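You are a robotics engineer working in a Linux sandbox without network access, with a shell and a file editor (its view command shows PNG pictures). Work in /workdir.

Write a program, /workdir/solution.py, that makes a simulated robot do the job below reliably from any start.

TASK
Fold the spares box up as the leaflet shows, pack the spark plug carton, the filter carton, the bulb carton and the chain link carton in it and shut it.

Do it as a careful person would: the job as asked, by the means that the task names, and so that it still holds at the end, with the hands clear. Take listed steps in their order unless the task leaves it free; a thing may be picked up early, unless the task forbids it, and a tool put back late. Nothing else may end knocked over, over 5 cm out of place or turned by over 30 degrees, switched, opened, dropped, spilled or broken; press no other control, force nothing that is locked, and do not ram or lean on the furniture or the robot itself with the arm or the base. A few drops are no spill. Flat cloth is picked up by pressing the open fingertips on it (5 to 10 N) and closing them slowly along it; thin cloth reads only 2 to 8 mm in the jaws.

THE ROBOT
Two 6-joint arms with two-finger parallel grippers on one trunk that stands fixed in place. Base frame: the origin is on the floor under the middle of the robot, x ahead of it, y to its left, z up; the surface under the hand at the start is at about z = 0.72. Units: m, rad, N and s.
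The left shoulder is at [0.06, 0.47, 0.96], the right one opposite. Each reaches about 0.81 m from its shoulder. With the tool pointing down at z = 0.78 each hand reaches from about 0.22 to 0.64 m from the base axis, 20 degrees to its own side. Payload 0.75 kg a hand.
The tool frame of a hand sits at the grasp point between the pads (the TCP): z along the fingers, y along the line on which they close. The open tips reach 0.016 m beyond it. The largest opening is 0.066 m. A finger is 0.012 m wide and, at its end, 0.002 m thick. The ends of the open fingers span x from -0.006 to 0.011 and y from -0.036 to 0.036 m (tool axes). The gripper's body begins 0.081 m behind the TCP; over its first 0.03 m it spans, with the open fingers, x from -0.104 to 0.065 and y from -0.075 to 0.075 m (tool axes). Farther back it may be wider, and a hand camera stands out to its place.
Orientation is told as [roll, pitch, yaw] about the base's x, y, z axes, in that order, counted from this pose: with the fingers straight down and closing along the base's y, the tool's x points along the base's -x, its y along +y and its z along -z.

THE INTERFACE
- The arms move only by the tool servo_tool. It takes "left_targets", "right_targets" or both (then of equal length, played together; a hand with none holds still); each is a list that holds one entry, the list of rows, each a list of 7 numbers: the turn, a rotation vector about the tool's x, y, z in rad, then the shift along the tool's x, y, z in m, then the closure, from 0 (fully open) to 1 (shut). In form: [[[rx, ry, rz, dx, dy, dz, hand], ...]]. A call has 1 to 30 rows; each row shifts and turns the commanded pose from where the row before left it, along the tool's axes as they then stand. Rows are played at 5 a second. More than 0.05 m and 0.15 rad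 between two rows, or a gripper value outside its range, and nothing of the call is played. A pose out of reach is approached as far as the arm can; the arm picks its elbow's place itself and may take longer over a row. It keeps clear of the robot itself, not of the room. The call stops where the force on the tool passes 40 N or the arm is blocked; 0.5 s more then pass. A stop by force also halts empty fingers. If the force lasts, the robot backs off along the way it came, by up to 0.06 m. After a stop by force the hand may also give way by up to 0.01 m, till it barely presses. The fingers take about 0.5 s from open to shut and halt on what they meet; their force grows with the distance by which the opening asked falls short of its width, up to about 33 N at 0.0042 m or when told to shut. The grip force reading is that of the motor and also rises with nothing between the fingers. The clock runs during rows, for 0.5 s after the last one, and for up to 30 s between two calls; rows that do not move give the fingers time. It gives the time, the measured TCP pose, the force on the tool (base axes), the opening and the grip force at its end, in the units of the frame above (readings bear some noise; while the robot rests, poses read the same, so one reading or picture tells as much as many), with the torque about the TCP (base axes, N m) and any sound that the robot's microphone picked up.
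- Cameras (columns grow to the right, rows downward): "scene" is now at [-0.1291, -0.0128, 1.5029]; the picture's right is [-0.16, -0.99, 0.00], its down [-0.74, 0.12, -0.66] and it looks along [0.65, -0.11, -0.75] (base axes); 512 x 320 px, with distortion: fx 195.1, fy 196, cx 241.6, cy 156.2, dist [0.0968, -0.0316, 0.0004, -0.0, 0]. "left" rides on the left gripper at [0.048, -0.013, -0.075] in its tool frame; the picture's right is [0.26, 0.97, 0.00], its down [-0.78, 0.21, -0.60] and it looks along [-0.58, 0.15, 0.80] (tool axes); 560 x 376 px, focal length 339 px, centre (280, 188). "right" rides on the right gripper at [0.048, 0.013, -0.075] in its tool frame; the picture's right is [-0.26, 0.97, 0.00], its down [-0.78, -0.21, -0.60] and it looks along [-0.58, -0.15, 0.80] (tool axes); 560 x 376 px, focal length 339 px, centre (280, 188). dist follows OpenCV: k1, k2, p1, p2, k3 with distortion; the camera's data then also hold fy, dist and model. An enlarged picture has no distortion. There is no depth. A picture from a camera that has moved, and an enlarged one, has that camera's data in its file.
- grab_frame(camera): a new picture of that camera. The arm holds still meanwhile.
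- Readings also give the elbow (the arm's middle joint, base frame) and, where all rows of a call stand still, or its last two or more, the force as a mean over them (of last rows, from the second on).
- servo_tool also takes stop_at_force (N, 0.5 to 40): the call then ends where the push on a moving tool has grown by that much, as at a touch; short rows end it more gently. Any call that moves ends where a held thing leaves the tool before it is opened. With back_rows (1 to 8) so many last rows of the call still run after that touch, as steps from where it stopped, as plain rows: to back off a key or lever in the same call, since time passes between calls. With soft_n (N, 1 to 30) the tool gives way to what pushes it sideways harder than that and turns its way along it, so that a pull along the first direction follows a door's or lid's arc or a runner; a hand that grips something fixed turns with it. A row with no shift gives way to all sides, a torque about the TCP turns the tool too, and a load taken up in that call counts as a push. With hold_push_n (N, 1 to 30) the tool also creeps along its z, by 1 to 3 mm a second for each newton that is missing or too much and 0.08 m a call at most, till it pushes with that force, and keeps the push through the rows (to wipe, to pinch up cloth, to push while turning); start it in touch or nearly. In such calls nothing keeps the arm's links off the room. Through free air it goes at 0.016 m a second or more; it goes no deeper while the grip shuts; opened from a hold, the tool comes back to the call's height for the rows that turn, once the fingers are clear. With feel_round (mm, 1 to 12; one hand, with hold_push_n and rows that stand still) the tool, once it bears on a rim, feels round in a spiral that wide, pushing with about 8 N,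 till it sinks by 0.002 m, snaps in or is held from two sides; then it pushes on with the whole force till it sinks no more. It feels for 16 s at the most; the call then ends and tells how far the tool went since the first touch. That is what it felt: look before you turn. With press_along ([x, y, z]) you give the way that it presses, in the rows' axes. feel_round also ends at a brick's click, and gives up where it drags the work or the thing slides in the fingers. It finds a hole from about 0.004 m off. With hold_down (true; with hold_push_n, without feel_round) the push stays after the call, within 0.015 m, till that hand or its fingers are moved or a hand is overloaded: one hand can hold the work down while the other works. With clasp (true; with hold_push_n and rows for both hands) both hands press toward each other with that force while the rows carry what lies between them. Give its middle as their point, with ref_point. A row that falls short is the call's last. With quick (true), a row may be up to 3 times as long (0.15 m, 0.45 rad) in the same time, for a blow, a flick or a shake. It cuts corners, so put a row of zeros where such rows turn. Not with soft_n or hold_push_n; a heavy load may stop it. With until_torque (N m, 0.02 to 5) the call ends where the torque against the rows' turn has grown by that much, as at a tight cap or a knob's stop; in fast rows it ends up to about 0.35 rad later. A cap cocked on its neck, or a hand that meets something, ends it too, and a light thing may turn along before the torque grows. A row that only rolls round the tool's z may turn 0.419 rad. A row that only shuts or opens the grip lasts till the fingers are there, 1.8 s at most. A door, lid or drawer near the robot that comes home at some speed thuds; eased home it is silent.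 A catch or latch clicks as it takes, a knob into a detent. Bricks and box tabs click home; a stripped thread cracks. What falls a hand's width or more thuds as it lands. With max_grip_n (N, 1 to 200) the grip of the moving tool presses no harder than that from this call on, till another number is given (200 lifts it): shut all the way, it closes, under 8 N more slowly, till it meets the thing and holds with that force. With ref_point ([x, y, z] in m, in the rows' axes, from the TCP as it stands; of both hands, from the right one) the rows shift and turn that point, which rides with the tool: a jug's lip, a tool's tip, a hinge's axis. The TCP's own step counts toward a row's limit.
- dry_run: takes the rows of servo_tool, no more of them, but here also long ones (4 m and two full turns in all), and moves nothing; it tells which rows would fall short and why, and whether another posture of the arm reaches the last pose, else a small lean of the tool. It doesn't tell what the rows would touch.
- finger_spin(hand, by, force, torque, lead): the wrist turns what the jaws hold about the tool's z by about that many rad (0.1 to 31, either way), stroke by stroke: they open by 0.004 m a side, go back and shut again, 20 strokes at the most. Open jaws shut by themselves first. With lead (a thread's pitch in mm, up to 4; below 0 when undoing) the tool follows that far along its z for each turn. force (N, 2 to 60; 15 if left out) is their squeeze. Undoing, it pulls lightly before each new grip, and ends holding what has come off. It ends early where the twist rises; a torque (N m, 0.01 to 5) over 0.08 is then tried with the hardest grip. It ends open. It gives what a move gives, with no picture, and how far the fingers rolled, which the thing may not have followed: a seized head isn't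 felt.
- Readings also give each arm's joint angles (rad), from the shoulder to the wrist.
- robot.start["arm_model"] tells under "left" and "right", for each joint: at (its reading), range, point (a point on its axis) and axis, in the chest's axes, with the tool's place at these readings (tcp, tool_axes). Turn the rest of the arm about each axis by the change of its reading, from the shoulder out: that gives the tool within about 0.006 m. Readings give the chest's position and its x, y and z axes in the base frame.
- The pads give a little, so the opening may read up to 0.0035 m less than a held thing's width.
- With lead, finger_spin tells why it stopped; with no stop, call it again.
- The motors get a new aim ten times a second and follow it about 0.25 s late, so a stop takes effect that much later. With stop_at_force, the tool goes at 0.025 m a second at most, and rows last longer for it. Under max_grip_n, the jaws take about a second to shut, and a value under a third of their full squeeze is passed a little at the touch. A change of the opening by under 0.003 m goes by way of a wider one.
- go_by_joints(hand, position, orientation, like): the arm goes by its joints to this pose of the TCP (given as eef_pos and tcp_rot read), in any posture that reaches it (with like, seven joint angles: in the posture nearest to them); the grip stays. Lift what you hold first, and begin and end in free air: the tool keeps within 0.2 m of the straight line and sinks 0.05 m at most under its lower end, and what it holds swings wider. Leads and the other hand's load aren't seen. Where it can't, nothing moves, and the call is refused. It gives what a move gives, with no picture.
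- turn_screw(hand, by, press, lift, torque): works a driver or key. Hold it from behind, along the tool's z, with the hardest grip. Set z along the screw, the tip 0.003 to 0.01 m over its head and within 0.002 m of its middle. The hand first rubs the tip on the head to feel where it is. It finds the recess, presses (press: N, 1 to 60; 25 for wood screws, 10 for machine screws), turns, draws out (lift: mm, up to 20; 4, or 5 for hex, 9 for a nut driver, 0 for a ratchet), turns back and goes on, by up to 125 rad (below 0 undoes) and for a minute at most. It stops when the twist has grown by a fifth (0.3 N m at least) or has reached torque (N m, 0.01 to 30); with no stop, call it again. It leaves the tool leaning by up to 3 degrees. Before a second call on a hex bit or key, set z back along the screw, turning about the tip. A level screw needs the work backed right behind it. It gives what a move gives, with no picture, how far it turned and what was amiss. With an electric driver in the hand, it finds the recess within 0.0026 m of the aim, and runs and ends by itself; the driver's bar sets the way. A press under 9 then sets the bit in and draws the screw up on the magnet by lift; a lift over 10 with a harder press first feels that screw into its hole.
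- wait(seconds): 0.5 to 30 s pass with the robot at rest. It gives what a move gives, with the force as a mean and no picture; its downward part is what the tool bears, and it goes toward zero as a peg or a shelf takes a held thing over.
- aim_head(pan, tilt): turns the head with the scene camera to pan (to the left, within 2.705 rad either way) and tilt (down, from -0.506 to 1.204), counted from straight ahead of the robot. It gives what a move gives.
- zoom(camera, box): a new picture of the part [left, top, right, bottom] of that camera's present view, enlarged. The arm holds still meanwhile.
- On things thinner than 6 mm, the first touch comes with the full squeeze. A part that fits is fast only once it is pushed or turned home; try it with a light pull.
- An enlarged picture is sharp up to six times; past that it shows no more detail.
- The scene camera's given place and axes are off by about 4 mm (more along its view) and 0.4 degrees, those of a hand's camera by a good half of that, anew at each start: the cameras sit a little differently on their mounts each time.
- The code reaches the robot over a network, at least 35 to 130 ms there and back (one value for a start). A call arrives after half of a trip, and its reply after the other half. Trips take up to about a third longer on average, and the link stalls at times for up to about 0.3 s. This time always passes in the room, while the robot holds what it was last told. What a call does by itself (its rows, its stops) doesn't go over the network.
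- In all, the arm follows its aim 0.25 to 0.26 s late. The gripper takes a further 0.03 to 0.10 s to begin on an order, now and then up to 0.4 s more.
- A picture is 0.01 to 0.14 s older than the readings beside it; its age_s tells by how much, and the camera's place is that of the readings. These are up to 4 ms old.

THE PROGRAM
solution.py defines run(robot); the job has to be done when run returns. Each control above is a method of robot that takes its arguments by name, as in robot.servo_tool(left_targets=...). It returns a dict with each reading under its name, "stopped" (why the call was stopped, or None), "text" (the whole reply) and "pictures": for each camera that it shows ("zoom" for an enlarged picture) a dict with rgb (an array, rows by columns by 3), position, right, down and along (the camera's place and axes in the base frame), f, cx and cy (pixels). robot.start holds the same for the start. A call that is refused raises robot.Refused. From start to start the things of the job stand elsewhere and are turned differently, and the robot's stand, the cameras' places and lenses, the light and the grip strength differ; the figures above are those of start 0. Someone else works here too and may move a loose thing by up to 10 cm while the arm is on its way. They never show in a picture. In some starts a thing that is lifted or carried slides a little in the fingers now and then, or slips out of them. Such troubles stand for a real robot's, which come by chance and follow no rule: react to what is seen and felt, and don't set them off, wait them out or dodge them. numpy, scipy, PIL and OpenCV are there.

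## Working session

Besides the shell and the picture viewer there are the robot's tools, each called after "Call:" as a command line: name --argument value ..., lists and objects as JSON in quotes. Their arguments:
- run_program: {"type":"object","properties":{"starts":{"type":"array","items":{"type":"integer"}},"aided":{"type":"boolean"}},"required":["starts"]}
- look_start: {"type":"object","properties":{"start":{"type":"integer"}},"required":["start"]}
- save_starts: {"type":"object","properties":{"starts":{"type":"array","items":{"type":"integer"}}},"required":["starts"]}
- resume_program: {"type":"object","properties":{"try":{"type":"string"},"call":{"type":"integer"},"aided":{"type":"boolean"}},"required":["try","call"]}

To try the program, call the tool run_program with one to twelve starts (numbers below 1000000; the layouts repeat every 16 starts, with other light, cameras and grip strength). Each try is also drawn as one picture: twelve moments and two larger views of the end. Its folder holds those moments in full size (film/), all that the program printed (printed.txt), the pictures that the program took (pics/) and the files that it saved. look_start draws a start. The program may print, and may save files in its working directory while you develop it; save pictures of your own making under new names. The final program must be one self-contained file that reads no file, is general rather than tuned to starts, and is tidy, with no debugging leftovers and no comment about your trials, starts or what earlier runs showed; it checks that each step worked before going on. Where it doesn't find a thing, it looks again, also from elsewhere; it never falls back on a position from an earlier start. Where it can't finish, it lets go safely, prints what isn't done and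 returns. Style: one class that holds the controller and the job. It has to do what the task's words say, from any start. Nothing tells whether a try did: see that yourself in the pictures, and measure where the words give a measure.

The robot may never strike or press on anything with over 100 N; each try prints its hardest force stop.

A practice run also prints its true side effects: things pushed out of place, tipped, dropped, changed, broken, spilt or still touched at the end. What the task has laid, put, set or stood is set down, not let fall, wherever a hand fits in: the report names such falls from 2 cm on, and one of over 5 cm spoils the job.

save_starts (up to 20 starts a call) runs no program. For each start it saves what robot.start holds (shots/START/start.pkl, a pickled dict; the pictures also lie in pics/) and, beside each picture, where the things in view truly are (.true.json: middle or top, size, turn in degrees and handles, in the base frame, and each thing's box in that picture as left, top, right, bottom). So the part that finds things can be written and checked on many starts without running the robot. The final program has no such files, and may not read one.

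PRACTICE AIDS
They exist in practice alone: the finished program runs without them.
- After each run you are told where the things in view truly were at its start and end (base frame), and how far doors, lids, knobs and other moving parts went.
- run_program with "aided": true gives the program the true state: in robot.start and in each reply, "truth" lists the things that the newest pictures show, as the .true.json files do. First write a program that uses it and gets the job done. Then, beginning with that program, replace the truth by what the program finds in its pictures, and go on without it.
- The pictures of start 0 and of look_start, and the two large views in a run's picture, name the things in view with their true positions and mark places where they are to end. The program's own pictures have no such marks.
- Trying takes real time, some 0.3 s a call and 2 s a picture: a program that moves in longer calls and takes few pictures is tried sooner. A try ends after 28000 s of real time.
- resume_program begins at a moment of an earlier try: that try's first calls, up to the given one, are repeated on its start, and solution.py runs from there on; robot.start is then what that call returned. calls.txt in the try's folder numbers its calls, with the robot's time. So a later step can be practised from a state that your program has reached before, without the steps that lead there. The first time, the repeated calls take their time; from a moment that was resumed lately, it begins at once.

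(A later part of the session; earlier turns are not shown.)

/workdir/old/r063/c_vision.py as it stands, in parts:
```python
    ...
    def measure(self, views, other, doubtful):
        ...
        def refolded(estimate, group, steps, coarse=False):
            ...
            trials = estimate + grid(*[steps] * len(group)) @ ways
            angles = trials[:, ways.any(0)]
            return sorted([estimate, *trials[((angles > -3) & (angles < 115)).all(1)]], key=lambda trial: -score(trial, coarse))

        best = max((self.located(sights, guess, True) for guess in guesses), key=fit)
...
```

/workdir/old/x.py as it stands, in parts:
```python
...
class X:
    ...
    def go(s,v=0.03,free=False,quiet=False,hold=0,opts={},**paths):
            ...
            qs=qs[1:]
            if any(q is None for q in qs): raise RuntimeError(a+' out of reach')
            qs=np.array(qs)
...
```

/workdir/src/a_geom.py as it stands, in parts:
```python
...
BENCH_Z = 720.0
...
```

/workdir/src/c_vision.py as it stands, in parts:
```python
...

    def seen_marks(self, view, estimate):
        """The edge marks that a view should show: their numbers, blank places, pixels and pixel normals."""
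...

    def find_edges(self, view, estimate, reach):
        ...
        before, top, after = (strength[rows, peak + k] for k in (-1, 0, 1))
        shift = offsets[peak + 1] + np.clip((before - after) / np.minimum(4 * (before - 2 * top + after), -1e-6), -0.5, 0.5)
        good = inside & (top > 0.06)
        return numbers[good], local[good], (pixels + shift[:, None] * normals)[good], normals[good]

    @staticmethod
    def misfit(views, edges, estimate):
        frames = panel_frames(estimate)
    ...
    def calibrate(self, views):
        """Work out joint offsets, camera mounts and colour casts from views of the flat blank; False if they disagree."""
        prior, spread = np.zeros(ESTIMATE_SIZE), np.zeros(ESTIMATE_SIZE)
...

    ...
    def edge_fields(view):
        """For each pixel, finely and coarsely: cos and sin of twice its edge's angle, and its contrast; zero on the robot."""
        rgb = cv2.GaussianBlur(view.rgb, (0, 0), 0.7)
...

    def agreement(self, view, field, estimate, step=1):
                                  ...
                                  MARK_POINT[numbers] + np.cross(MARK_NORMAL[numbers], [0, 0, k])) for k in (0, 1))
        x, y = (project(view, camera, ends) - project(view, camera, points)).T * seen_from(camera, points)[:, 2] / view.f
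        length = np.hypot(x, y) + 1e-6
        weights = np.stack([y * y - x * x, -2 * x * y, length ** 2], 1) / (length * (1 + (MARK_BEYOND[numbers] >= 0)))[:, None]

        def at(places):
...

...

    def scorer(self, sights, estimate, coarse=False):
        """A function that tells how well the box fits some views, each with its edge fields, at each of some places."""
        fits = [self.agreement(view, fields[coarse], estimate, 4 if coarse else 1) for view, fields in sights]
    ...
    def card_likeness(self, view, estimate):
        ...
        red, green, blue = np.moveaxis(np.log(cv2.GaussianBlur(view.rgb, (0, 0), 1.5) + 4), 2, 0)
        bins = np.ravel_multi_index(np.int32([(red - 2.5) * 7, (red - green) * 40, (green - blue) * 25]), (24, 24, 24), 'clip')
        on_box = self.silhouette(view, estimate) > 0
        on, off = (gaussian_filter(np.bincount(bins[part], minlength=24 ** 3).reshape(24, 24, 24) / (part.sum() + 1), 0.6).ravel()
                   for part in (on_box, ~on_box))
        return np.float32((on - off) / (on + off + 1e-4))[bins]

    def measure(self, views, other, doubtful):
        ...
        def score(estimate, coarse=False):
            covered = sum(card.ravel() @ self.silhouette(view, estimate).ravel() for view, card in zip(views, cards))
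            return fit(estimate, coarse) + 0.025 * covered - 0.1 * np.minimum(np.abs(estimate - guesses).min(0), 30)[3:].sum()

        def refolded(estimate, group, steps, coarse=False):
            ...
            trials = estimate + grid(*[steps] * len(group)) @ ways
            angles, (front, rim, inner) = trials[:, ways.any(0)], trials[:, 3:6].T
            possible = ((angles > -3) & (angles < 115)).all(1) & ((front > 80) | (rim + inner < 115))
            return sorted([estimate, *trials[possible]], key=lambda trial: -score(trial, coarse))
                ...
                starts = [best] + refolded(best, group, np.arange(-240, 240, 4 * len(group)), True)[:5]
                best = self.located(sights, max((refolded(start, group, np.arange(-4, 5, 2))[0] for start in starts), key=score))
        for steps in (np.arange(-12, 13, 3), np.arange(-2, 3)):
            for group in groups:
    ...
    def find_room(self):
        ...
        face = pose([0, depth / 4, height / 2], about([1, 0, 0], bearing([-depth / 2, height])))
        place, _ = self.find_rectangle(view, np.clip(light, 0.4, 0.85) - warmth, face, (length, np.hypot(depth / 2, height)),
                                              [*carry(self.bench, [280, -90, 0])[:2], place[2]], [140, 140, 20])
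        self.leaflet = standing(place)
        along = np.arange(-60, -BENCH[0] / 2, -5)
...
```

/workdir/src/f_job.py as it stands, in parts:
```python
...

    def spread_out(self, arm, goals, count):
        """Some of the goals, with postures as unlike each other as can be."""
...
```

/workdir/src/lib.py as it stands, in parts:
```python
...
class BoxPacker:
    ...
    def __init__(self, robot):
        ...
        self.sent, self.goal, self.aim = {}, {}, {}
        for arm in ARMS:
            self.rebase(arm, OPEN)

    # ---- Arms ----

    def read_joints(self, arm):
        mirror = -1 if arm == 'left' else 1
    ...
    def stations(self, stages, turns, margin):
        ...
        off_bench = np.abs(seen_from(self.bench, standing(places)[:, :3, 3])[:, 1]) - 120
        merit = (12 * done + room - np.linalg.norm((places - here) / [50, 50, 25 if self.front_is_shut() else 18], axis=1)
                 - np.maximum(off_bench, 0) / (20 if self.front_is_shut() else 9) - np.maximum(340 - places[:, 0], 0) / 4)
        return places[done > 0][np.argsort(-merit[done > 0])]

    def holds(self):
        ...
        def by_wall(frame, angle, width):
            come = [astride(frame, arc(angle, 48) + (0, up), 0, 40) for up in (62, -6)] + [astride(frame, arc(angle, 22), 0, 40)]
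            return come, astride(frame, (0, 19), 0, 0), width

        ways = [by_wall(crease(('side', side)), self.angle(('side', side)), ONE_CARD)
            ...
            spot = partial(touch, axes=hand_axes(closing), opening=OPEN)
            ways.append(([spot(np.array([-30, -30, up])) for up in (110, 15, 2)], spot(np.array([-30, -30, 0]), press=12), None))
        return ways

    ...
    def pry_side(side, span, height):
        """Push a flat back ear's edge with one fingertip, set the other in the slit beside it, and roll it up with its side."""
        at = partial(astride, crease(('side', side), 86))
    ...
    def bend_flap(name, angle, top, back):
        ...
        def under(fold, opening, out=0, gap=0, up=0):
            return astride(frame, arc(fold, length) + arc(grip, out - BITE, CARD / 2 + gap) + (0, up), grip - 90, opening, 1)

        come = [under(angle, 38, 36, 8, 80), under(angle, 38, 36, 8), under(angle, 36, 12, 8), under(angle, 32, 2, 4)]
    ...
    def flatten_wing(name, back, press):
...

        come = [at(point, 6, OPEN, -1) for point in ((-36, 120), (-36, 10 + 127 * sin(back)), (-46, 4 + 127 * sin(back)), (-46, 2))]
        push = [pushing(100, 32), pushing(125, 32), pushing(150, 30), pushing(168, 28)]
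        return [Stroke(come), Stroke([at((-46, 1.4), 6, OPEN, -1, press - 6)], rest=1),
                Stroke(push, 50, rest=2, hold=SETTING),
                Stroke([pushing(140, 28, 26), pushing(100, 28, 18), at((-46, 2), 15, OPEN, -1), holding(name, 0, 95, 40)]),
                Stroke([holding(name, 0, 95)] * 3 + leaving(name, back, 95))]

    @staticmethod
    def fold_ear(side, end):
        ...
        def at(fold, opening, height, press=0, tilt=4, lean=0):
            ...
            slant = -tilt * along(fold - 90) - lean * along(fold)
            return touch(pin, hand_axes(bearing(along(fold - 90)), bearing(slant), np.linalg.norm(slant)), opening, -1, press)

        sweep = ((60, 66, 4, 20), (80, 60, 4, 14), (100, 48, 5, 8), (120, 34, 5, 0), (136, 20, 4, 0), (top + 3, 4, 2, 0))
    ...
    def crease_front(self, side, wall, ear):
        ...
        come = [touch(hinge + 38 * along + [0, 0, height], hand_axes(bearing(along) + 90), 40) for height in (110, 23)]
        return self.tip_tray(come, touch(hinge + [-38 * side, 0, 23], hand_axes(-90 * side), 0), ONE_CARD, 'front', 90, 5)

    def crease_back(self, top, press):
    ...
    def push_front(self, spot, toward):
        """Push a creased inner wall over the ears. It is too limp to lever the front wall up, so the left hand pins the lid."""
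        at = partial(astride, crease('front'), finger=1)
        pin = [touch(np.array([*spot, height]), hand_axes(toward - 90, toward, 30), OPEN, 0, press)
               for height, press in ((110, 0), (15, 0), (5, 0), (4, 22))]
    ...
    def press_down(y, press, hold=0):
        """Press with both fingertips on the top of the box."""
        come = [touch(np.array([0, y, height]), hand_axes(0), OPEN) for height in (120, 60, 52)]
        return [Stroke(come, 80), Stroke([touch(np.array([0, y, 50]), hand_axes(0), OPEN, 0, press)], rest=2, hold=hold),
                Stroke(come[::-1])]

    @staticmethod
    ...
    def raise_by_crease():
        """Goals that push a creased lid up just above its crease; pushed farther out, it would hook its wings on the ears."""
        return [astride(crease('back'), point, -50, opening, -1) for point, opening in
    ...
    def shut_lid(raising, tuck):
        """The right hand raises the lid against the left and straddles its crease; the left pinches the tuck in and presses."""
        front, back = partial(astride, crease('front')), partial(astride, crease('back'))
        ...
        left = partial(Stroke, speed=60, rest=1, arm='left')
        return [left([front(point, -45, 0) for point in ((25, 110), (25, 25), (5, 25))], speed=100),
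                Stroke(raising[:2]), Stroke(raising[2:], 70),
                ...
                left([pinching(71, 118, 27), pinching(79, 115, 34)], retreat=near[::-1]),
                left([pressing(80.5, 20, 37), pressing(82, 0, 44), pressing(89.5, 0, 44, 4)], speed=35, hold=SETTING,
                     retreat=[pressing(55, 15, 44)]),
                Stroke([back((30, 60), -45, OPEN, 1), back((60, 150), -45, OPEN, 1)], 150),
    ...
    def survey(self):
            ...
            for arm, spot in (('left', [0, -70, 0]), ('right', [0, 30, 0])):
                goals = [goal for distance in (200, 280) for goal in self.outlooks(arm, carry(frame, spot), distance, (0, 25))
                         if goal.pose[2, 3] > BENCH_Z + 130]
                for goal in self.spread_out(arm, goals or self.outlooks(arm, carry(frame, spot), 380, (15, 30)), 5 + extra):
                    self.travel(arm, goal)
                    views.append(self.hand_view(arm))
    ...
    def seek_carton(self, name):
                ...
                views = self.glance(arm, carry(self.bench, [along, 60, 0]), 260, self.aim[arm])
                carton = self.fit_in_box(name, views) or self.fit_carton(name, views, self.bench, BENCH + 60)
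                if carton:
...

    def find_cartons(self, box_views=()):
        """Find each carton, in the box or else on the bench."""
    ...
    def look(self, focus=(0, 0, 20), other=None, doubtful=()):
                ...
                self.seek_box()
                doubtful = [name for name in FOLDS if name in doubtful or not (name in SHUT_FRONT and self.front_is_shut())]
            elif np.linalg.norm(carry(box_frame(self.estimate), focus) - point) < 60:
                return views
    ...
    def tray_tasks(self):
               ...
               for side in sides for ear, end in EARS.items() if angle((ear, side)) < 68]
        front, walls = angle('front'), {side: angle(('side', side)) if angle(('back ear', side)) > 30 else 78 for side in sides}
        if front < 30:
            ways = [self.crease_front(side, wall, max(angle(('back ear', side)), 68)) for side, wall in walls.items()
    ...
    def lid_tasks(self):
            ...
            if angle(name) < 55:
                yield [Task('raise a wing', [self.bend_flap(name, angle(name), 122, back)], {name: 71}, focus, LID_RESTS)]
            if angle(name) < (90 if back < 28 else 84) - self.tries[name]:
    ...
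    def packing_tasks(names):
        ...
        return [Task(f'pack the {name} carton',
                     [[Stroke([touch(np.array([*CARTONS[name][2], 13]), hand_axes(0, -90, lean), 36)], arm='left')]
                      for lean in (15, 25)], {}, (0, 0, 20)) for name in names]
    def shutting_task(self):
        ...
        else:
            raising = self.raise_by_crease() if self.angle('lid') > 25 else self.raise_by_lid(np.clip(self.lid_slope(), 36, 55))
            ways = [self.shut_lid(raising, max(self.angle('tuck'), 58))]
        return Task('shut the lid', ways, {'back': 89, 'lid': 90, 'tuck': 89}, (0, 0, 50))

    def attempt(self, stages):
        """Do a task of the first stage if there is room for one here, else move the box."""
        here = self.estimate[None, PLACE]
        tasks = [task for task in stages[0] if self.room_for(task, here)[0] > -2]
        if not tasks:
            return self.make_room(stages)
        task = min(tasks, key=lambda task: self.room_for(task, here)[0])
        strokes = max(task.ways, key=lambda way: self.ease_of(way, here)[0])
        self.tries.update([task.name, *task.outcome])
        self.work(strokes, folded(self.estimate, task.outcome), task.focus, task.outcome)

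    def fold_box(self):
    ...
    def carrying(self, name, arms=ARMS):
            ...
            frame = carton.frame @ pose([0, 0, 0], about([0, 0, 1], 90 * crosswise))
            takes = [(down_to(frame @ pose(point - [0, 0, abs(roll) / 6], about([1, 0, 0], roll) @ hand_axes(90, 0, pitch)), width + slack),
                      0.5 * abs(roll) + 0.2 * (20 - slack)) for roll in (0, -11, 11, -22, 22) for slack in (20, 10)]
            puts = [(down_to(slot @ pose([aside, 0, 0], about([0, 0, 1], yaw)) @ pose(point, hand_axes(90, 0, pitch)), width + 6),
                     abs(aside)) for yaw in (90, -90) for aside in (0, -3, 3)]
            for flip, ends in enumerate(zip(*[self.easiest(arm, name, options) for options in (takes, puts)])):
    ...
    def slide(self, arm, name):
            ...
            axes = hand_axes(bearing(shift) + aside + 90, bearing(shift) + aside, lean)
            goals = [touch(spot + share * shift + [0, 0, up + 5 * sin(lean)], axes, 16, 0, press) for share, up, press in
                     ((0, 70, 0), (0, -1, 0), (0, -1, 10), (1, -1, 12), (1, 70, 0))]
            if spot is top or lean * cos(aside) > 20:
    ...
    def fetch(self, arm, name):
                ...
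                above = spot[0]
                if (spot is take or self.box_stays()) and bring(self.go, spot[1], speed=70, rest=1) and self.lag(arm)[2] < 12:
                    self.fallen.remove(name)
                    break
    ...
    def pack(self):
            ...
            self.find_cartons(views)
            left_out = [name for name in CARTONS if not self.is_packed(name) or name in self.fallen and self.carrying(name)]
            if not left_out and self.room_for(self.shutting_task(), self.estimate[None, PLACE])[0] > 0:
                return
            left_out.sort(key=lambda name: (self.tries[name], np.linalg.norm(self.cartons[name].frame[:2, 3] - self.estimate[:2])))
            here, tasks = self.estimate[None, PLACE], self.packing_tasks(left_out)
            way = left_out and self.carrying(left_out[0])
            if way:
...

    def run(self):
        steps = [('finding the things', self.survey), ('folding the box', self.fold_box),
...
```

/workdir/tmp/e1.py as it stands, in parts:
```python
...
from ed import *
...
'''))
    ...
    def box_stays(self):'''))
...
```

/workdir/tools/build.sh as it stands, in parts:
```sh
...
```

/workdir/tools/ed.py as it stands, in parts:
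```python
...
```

```bash
cd /workdir && cp src/lib.py tmp/lib_before.py && cat > tmp/wrap.py <<'EOF'
import sys; sys.path.insert(0,'tools')
def brk(p, *items):
    """break the line before `after` (unique), aligning with the innermost open bracket"""
    s=open(p).read()
    for it in items:
        left,right=it.split('|',1) if '¦' not in it else it.split('¦')
        key=left+' '+right
        assert s.count(key)==1,(p,it,s.count(key))
        i=s.index(key)+len(left)
        depth=0; j=i-1
        while True:
            c=s[j]
            if c in ')]}': depth+=1
            elif c in '([{':
                if depth==0: break
                depth-=1
            j-=1
        col=j-s.rfind('\n',0,j)
        s=s[:i]+'\n'+' '*col+s[i+1:]
    open(p,'w').write(s)
from ed import sub
brk('src/a_geom.py',"retreat hauls',|defaults=","(x1 - x0) / 30))|for y","0, 24), 7)|+ taper","75), 3)|+ taper((-88")
brk('src/c_vision.py',"9]))|for view, found","(0, 0), blur)|for blur in","estimate)).astype" if 0 else "200)|for yaw in")
sub('src/c_vision.py',
("""        shift = offsets[peak + 1] + np.clip((before - after) / np.minimum(4 * (before - 2 * top + after), -1e-6), -0.5, 0.5)
""","""        curve = np.minimum(4 * (before - 2 * top + after), -1e-6)
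        shift = offsets[peak + 1] + np.clip((before - after) / curve, -0.5, 0.5)
"""),
("Work out joint offsets, camera mounts and colour casts from views of the flat blank; False if they disagree.","Get joint offsets, camera mounts and colour casts from views of the flat blank; False if they disagree."),
("For each pixel, finely and coarsely: cos and sin of twice its edge's angle, and its contrast; zero on the robot.","For each pixel off the robot, finely and coarsely: cos and sin of twice its edge's angle, and contrast."),
("""        x, y = (project(view, camera, ends) - project(view, camera, points)).T * seen_from(camera, points)[:, 2] / view.f
        length = np.hypot(x, y) + 1e-6
        weights = np.stack([y * y - x * x, -2 * x * y, length ** 2], 1) / (length * (1 + (MARK_BEYOND[numbers] >= 0)))[:, None]
""","""        depth = seen_from(camera, points)[:, 2]
        x, y = (project(view, camera, ends) - project(view, camera, points)).T * depth / view.f
        length, sharers = np.hypot(x, y) + 1e-6, 1 + (MARK_BEYOND[numbers] >= 0)
        weights = np.stack([y * y - x * x, -2 * x * y, length ** 2], 1) / (length * sharers)[:, None]
"""),
("A function that tells how well the box fits some views, each with its edge fields, at each of some places.","A function that tells how well the box fits some views with their edge fields at each of some places."),
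("""        bins = np.ravel_multi_index(np.int32([(red - 2.5) * 7, (red - green) * 40, (green - blue) * 25]), (24, 24, 24), 'clip')
        on_box = self.silhouette(view, estimate) > 0
        on, off = (gaussian_filter(np.bincount(bins[part], minlength=24 ** 3).reshape(24, 24, 24) / (part.sum() + 1), 0.6).ravel()
                   for part in (on_box, ~on_box))
""","""        shape = (24, 24, 24)
        bins = np.ravel_multi_index(np.int32([(red - 2.5) * 7, (red - green) * 40, (green - blue) * 25]), shape, 'clip')
        on_box = self.silhouette(view, estimate) > 0
        shares = [np.bincount(bins[part], minlength=np.prod(shape)) / (part.sum() + 1) for part in (on_box, ~on_box)]
        on, off = (gaussian_filter(share.reshape(shape), 0.6).ravel() for share in shares)
"""),
("""            return fit(estimate, coarse) + 0.025 * covered - 0.1 * np.minimum(np.abs(estimate - guesses).min(0), 30)[3:].sum()
""","""            surprise = np.minimum(np.abs(estimate - guesses).min(0), 30)[3:].sum()
            return fit(estimate, coarse) + 0.025 * covered - 0.1 * surprise
"""),
("""            angles, (front, rim, inner) = trials[:, ways.any(0)], trials[:, 3:6].T
""","""            angles = trials[:, ways.any(0)]
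            front, rim, inner = (trials[:, HINGE[name]] for name in ('front', 'rim', 'inner'))
"""),
("""                best = self.located(sights, max((refolded(start, group, np.arange(-4, 5, 2))[0] for start in starts), key=score))
""","""                best = max((refolded(start, group, np.arange(-4, 5, 2))[0] for start in starts), key=score)
                best = self.located(sights, best)
"""),
("""        place, _ = self.find_rectangle(view, np.clip(light, 0.4, 0.85) - warmth, face, (length, np.hypot(depth / 2, height)),
                                              [*carry(self.bench, [280, -90, 0])[:2], place[2]], [140, 140, 20])
""","""        size, guess = (length, np.hypot(depth / 2, height)), [*carry(self.bench, [280, -90, 0])[:2], place[2]]
        place, _ = self.find_rectangle(view, np.clip(light, 0.4, 0.85) - warmth, face, size, guess, [140, 140, 20])
"""))
brk('src/d_plan.py',".max(1)|for arm, goals in by_arm","rest=3, width=width),|Stroke(lifted")
sub('src/d_plan.py',
("""        merit = (12 * done + room - np.linalg.norm((places - here) / [50, 50, 25 if self.front_is_shut() else 18], axis=1)
                 - np.maximum(off_bench, 0) / (20 if self.front_is_shut() else 9) - np.maximum(340 - places[:, 0], 0) / 4)
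""","""        turning, straying = (25, 20) if self.front_is_shut() else (18, 9)
        merit = (12 * done + room - np.linalg.norm((places - here) / [50, 50, turning], axis=1)
                 - np.maximum(off_bench, 0) / straying - np.maximum(340 - places[:, 0], 0) / 4)
"""),
("""            come = [astride(frame, arc(angle, 48) + (0, up), 0, 40) for up in (62, -6)] + [astride(frame, arc(angle, 22), 0, 40)]
            return come, astride(frame, (0, 19), 0, 0), width
""","""            points = arc(angle, 48) + (0, 62), arc(angle, 48) - (0, 6), arc(angle, 22)
            return [astride(frame, point, 0, 40) for point in points], astride(frame, (0, 19), 0, 0), width
"""),
("""            ways.append(([spot(np.array([-30, -30, up])) for up in (110, 15, 2)], spot(np.array([-30, -30, 0]), press=12), None))
""","""            ways.append(([spot([-30, -30, up]) for up in (110, 15, 2)], spot([-30, -30, 0], press=12), None))
"""))
brk('src/e_moves.py',"span, -1, 18)],|10, rest=1),","+ slack)|for fold, slack in","(100, 48, 5, 8),|(120, 34","(25, 25), (5, 25))]" if 0 else "pressing(89.5, 0, 44, 4)]," + "|speed=35, hold=SETTING,",
    "pinching(62, 118, 22)],|retreat=near")
sub('src/e_moves.py',
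("Push a flat back ear's edge with one fingertip, set the other in the slit beside it, and roll it up with its side.","Catch a flat back ear between a fingertip on its edge and one in its slit; roll it up with its side."),
("""            return astride(frame, arc(fold, length) + arc(grip, out - BITE, CARD / 2 + gap) + (0, up), grip - 90, opening, 1)
""","""            point = arc(fold, length) + arc(grip, out - BITE, CARD / 2 + gap) + (0, up)
            return astride(frame, point, grip - 90, opening, 1)
"""),
("""        come = [at(point, 6, OPEN, -1) for point in ((-36, 120), (-36, 10 + 127 * sin(back)), (-46, 4 + 127 * sin(back)), (-46, 2))]
""","""        raised = 127 * sin(back)
        come = [at(point, 6, OPEN, -1) for point in ((-36, 120), (-36, 10 + raised), (-46, 4 + raised), (-46, 2))]
"""),
("""                Stroke([pushing(140, 28, 26), pushing(100, 28, 18), at((-46, 2), 15, OPEN, -1), holding(name, 0, 95, 40)]),
""","""                Stroke([pushing(140, 28, 26), pushing(100, 28, 18), at((-46, 2), 15, OPEN, -1),
                        holding(name, 0, 95, 40)]),
"""),
("""            return touch(pin, hand_axes(bearing(along(fold - 90)), bearing(slant), np.linalg.norm(slant)), opening, -1, press)
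""","""            axes = hand_axes(bearing(along(fold - 90)), bearing(slant), np.linalg.norm(slant))
            return touch(pin, axes, opening, -1, press)
"""),
("""        return self.tip_tray(come, touch(hinge + [-38 * side, 0, 23], hand_axes(-90 * side), 0), ONE_CARD, 'front', 90, 5)
""","""        grip = touch(hinge + [-38 * side, 0, 23], hand_axes(-90 * side), 0)
        return self.tip_tray(come, grip, ONE_CARD, 'front', 90, 5)
"""),
("Push a creased inner wall over the ears. It is too limp to lever the front wall up, so the left hand pins the lid.","With the left hand pinning the lid, push over an inner wall that is too limp to lever the front wall."),
("""        return [Stroke(come, 80), Stroke([touch(np.array([0, y, 50]), hand_axes(0), OPEN, 0, press)], rest=2, hold=hold),
                Stroke(come[::-1])]
""","""        pressing = touch([0, y, 50], hand_axes(0), OPEN, 0, press)
        return [Stroke(come, 80), Stroke([pressing], rest=2, hold=hold), Stroke(come[::-1])]
"""),
("touch(np.array([0, y, height]), hand","touch([0, y, height], hand"),
("touch(np.array([*spot, height]), hand","touch([*spot, height], hand"),
("Goals that push a creased lid up just above its crease; pushed farther out, it would hook its wings on the ears.","Goals that push a creased lid up near its crease; pushed farther out, its wings hook on the ears."),
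("The right hand raises the lid against the left and straddles its crease; the left pinches the tuck in and presses.","The right hand raises the lid and backs its crease; the left stops the box, then tucks the lid in."),
("""speed=35, hold=SETTING,
                     retreat=""","speed=35, hold=SETTING, retreat="))
brk('src/f_job.py',"{(ear, side): 85},|(40 * side, 35","{name: 81},|(50 * side","back)], {name: 71}," if 0 else "{name: 71},|focus","{'back': 37, 'lid': 3},|(0, 90")
sub('src/f_job.py',
("""                goals = [goal for distance in (200, 280) for goal in self.outlooks(arm, carry(frame, spot), distance, (0, 25))
                         if goal.pose[2, 3] > BENCH_Z + 130]
                for goal in self.spread_out(arm, goals or self.outlooks(arm, carry(frame, spot), 380, (15, 30)), 5 + extra):
""","""                point = carry(frame, spot)
                goals = [goal for distance in (200, 280) for goal in self.outlooks(arm, point, distance, (0, 25))
                         if goal.pose[2, 3] > BENCH_Z + 130]
                for goal in self.spread_out(arm, goals or self.outlooks(arm, point, 380, (15, 30)), 5 + extra):
"""),
("""                doubtful = [name for name in FOLDS if name in doubtful or not (name in SHUT_FRONT and self.front_is_shut())]
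""","""                fixed = SHUT_FRONT if self.front_is_shut() else {}
                doubtful = [name for name in FOLDS if name in doubtful or name not in fixed]
"""),
("""        front, walls = angle('front'), {side: angle(('side', side)) if angle(('back ear', side)) > 30 else 78 for side in sides}
""","""        walls = {side: angle(('side', side)) if angle(('back ear', side)) > 30 else 78 for side in sides}
        front = angle('front')
"""),
("""        else:
            raising = self.raise_by_crease() if self.angle('lid') > 25 else self.raise_by_lid(np.clip(self.lid_slope(), 36, 55))
""","""        else:
            slope = np.clip(self.lid_slope(), 36, 55)
            raising = self.raise_by_crease() if self.angle('lid') > 25 else self.raise_by_lid(slope)
"""),
("touch(np.array([*CARTONS[name][2], 13]), hand","touch([*CARTONS[name][2], 13], hand"))
sub('src/g_pack.py',
("""            takes = [(down_to(frame @ pose(point - [0, 0, abs(roll) / 6], about([1, 0, 0], roll) @ hand_axes(90, 0, pitch)), width + slack),
                      0.5 * abs(roll) + 0.2 * (20 - slack)) for roll in (0, -11, 11, -22, 22) for slack in (20, 10)]
            puts = [(down_to(slot @ pose([aside, 0, 0], about([0, 0, 1], yaw)) @ pose(point, hand_axes(90, 0, pitch)), width + 6),
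""","""            axes = hand_axes(90, 0, pitch)
            grips = {roll: frame @ pose(point - [0, 0, abs(roll) / 6], about([1, 0, 0], roll) @ axes)
                     for roll in (0, -11, 11, -22, 22)}
            takes = [(down_to(grip, width + slack), 0.5 * abs(roll) + 0.2 * (20 - slack))
                     for roll, grip in grips.items() for slack in (20, 10)]
            puts = [(down_to(slot @ pose([aside, 0, 0], about([0, 0, 1], yaw)) @ pose(point, axes), width + 6),
"""),
("""            goals = [touch(spot + share * shift + [0, 0, up + 5 * sin(lean)], axes, 16, 0, press) for share, up, press in
                     ((0, 70, 0),""","""            goals = [touch(spot + share * shift + [0, 0, up + 5 * sin(lean)], axes, 16, 0, press)
                     for share, up, press in ((0, 70, 0),"""),
("""                if (spot is take or self.box_stays()) and bring(self.go, spot[1], speed=70, rest=1) and self.lag(arm)[2] < 12:
""","""                if ((spot is take or self.box_stays()) and bring(self.go, spot[1], speed=70, rest=1)
                        and self.lag(arm)[2] < 12):
"""),
("""            left_out = [name for name in CARTONS if not self.is_packed(name) or name in self.fallen and self.carrying(name)]
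            if not left_out and self.room_for(self.shutting_task(), self.estimate[None, PLACE])[0] > 0:
                return
            left_out.sort(key=lambda name: (self.tries[name], np.linalg.norm(self.cartons[name].frame[:2, 3] - self.estimate[:2])))
            here, tasks = self.estimate[None, PLACE], self.packing_tasks(left_out)
""","""            here = self.estimate[None, PLACE]
            left_out = [name for name in CARTONS
                        if not self.is_packed(name) or name in self.fallen and self.carrying(name)]
            if not left_out and self.room_for(self.shutting_task(), here)[0] > 0:
                return
            left_out.sort(key=lambda name: (self.tries[name],
                                            np.linalg.norm(self.cartons[name].frame[:2, 3] - self.estimate[:2])))
            tasks = self.packing_tasks(left_out)
"""))
EOF
python tmp/wrap.py && awk 'length>120 {print FILENAME":"FNR": "length": "$0}' src/[a-h]_*.py; grep -n Trouble src/[a-h]_*.py src/dev.py tools/*.py
```

```text
src/f_job.py:75: 122:             self.cartons[name] = (self.fit_in_box(name, box_views) or self.fit_carton(name, views, self.bench, BENCH + 60)
src/a_geom.py:436:class Trouble(Exception):
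src/c_vision.py:144:        raise Trouble('the flat box is not to be seen')
src/f_job.py:32:        raise Trouble('the cameras do not agree on where the box is')
src/f_job.py:66:        raise Trouble(f'the {name} carton is not to be seen')
src/f_job.py:102:        raise Trouble('the box is not to be seen well')
src/f_job.py:152:        raise Trouble(f'there is no room to {stages[0][0].name}')
src/f_job.py:249:        raise Trouble(f'could not {stages[0][0].name}')
src/g_pack.py:148:        raise Trouble(f'not in the box: {", ".join(left_out)}' if left_out else 'there is no room to shut the lid')
src/g_pack.py:161:        raise Trouble('the lid does not stay shut')
src/g_pack.py:171:        except (Trouble, self.robot.Refused) as trouble:
src/dev.py:76:        if max(s.tries.values(),default=0)>13: raise Trouble('dev loop')
src/dev.py:91:            if s.fails.count(s.tag)>=s.MAXFAIL: s.look(); raise Trouble('dev stop')
src/dev.py:95:        if s.fails.count(name)>s.MAXFAIL: raise Trouble('dev stop')
src/dev.py:120:    except Trouble as e: x.say('Trouble',e,show=True)
tools/mock.py:51:        print(o if len(sys.argv)>2 else ' '.join(dict.fromkeys(re.sub(r'\.\d? *',' ',l[l.index('['):]) for l in o.split('\n') if ' move [' in l))+('\n'+o[-250:] if 'Error' in o or 'Trouble' in o or 'Not done' in o else ''))
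```

```bash
cd /workdir && python - <<'EOF'
import sys,re; sys.path.insert(0,'tools')
from ed import *
sub('src/f_job.py',("""            self.cartons[name] = (self.fit_in_box(name, box_views) or self.fit_carton(name, views, self.bench, BENCH + 60)
                                  or self.seek_carton(name))
""","""            self.cartons[name] = (self.fit_in_box(name, box_views) or self.fit_on_bench(name, views)
                                  or self.seek_carton(name))
"""),
("self.fit_in_box(name, views) or self.fit_carton(name, views, self.bench, BENCH + 60)","self.fit_in_box(name, views) or self.fit_on_bench(name, views)"),
("""    def find_cartons(self""","""    def fit_on_bench(self, name, views):
        return self.fit_carton(name, views, self.bench, BENCH + 60)

    def find_cartons(self"""))
sub('src/a_geom.py',('''class Trouble(Exception):
    """A step could not be done."""


''',''))
sub('src/g_pack.py',("except (Trouble, self.robot.Refused)","except (RuntimeError, ValueError, self.robot.Refused)"),
("""        for arm in ARMS:
            with suppress(self.robot.Refused):
                if self.tip(arm)[2, 3] < BENCH_Z + 100:
                    self.rise(arm)
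                self.go_home(arm)
""","""        self.withdraw()
"""),
("""    def run(self):
""",'''    def withdraw(self):
        """Let go of everything and take the hands clear."""
        for arm in ARMS:
            with suppress(self.robot.Refused):
                if self.tip(arm)[2, 3] < BENCH_Z + 100:
                    self.rise(arm)
                if np.linalg.norm(self.tip(arm)[:3, 3] - HOME[arm]) > 40:
                    self.go_home(arm)

    def run(self):
'''))
for f in 'c_vision f_job g_pack'.split():
    p=f'src/{f}.py'; s=open(p).read(); open(p,'w').write(s.replace('raise Trouble','raise RuntimeError'))
s=open('src/dev.py').read(); open('src/dev.py','w').write('Trouble=RuntimeError\n'+s)
EOF
cat > tools/final.sh <<'EOF'
#!/bin/bash
cd /workdir; cat src/[a-h]_*.py > src/lib.py
(cat src/lib.py; printf 'def run(robot):\n    BoxPacker(robot).run()\n') > solution.py
EOF
cat > tools/lint.py <<'EOF'
import ast,sys,re,collections
src=open(sys.argv[1]).read(); t=ast.parse(src)
uses=collections.Counter()
for n in ast.walk(t):
    if isinstance(n,ast.Name) and isinstance(n.ctx,ast.Load): uses[n.id]+=1
    if isinstance(n,ast.Attribute) and isinstance(n.ctx,ast.Load): uses[n.attr]+=1
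for n in ast.walk(t):
    if isinstance(n,ast.FunctionDef):
        if not uses[n.name] and n.name not in('run','__init__'): print('unused def',n.name)
        loads={m.id for m in ast.walk(n) if isinstance(m,ast.Name) and isinstance(m.ctx,ast.Load)}
        for m in ast.walk(n):
            nm=m.id if isinstance(m,ast.Name) and isinstance(m.ctx,ast.Store) else m.arg if isinstance(m,ast.arg) else None
            if nm and nm not in loads and nm!='_': print('unused',nm,'in',n.name)
    if isinstance(n,(ast.Import,ast.ImportFrom)):
        for a in n.names:
            if not uses[a.asname or a.name]: print('unused import',a.name)
    if isinstance(n,ast.Attribute) and isinstance(n.ctx,ast.Store) and not uses[n.attr]: print('unused attr',n.attr)
for n in t.body:
    if isinstance(n,ast.Assign):
        for m in ast.walk(n):
            if isinstance(m,ast.Name) and isinstance(m.ctx,ast.Store) and not uses[m.id]: print('unused const',m.id)
for i,l in enumerate(src.split('\n')):
    if len(l)>120 or l!=l.rstrip(): print('line',i+1,len(l))
EOF
sh tools/final.sh; python tools/lint.py solution.py; wc solution.py; sh tools/build.sh; sh tools/all.sh 0,6 9,13
```

```text
unused self in seen_marks
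unused self in spread_out
 1692 11265 92558 solution.py
(344 -266 158) (434 -230 131) (380 -338 -31) (362 -302 -4) (542 -176 122) (344 -86 176)	layout 0 t 1051 cpu 76
(542 -302 127) (416 -302 127) (452 -320 226) (362 -212 46) (506 -248 100) (326 -104 217) (308 -104 181)	layout 6 t 1030 cpu 68
(434 -230 130) (362 -320 -14) (542 -212 121) (326 -104 184)	layout 9 t 986 cpu 63
(416 -230 115) (344 -302 -20) (542 -212 115) (326 -104 187)	layout 13 t 1008 cpu 58
```

```bash
cd /workdir && python - <<'EOF'
import sys; sys.path.insert(0,'tools')
from ed import *
sub('src/c_vision.py',("    def seen_marks(self, view","    @staticmethod\n    def seen_marks(view"))
sub('src/f_job.py',("    def spread_out(self, arm","    @staticmethod\n    def spread_out(arm"))
EOF
sh tools/build.sh; python tools/mock.py 4 | tail -2; sed -n 1,40p tools/t_meas.py; timeout 300 python tools/t_meas.py 064_start86 | tail -8; sh tools/final.sh; python tools/lint.py solution.py; tail -32 solution.py; mkdir -p old/r065; cp src/*.py solution.py old/r065/
```

```text
[ 434 -194 132 ] [ 380 -338 -30 ] [ 380 -284 6 ] [ 542 -194 114 ] [362 -50 186 ]
layout 4 t 974 cpu 78
import os; os.environ['OMP_NUM_THREADS']=os.environ['OPENBLAS_NUM_THREADS']='1'
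import sys; sys.path.insert(0,'tools')
from looks import *
import lib, multiprocessing as mp
cv2.setNumThreads(1)
def short(n): return n[:3] if isinstance(n,str) else ''.join(w[0] for w in n[0].split())+'+-'[n[1]<0]
runs=sys.argv[1].split(',') if sys.argv[1]!='all' else ['051_start15','051_start4','052','053','054','055','056','057','058']
K=[k for k in looks(runs) if not(k['run'].startswith('051') and k['n']>235)]
for a in sys.argv[2:]:
    if '=' in a: lib.P[a.split('=')[0]]=eval(a.split('=')[1])
def f(i):
    k=K[i]; x=BoxPacker.__new__(BoxPacker); x.estimate=k['prior'].copy(); t=time.time(); q=x.measure(k['V'],k.get('other',k['before']),k['hinges']); return x.estimate,q,time.time()-t
R=mp.Pool(2).map(f,range(len(K))); E=[]
for k,(e,pl,t) in zip(K,R):
    d=(e-k['T'])[:17]; d[5]+=d[4]; d[4]=0; E.append(d)
    bad=' '.join('%s %.0f>%.0f'%(short(n),k['T'][i],k['T'][i]+d[i]) for n,i in HINGE.items() if abs(d[i])>6)
    if 'v' in sys.argv or ((bad or abs(d[:3]).max()>5) and 'q' not in sys.argv): print(k['run'][:3],k['n'],k['tag'][:14],d[:3],'q%.0f'%pl,bad)
E=np.array(E); print('cpu %.1f'%np.mean([r[2] for r in R]),'bad',(abs(E[:,3:])>6).sum(),'of',len(E),'med',np.median(abs(E),0),'\np90',np.percentile(abs(E),90,0),[short(n) for n in HINGE])
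pickle.dump([(k['run'],k['n'],r) for k,r in zip(K,R)],open('tmp/meas.pkl','wb'))
064 256 fold in a wing [-1.4  1.9  0.3] q607 be+ 83>89
064 266 raise a wing [-1.9  0.5 -0.2] q550 be+ 83>89
064 277 fold in a wing [-0.9  2.4  1. ] q590 be+ 83>89 be- 83>89
064 286 move [-0.   1.8  0.5] q558 be+ 83>89 be- 83>89
064 296 fold up the tu [-2.7  3.2  0.3] q516 be+ 83>89 be- 83>89
064 493 shut the lid [-1.   1.2  0.5] q738 w+ 92>106
cpu 5.9 bad 10 of 38 med [0.4 1.3 0.3 0.2 0.  1.1 0.1 0.1 0.  0.2 0.  1.4 0.2 0.4 0.6 4.  0.2] 
p90 [1.2 2.3 0.6 0.6 0.  2.6 0.9 1.6 1.8 2.6 1.3 6.1 1.6 1.2 1.  6.  3.3] ['fro', 'rim', 'inn', 'bac', 'lid', 'tuc', 's+', 'fe+', 'be+', 'w+', 's-', 'fe-', 'be-', 'w-']
        return (self.angle('back') > 82 and self.angle('back') + self.angle('lid') > 175
                and not any(self.fit_in_box(name, views) for name in CARTONS if name != 'bulb'))

    def shut(self):
        for _ in range(6):
            self.attempt([[self.shutting_task()]])
            if self.is_shut():
                return
        raise RuntimeError('the lid does not stay shut')

    def withdraw(self):
        """Let go of everything and take the hands clear."""
        for arm in ARMS:
            with suppress(self.robot.Refused):
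                if self.tip(arm)[2, 3] < BENCH_Z + 100:
                    self.rise(arm)
                if np.linalg.norm(self.tip(arm)[:3, 3] - HOME[arm]) > 40:
                    self.go_home(arm)

    def run(self):
        steps = [('finding the things', self.survey), ('folding the box', self.fold_box),
                 ('packing the cartons', self.pack), ('shutting the box', self.shut)]
        try:
            while steps:
                steps[0][1]()
                del steps[0]
            print('The box is folded, packed and shut.')
        except (RuntimeError, ValueError, self.robot.Refused) as trouble:
            print(f'Not done: {", ".join(name for name, _ in steps)} ({trouble}).')
        self.withdraw()
def run(robot):
    BoxPacker(robot).run()
```

```bash
cd /workdir && sed -i "s/printf 'def run/printf '\\\\n\\\\ndef run/" tools/final.sh && sh tools/final.sh && tail -6 solution.py && cp solution.py old/r065/; grep -n -i "truth\|pickle\|open(" solution.py
```

```text
            print(f'Not done: {", ".join(name for name, _ in steps)} ({trouble}).')
        self.withdraw()


def run(robot):
    BoxPacker(robot).run()
```

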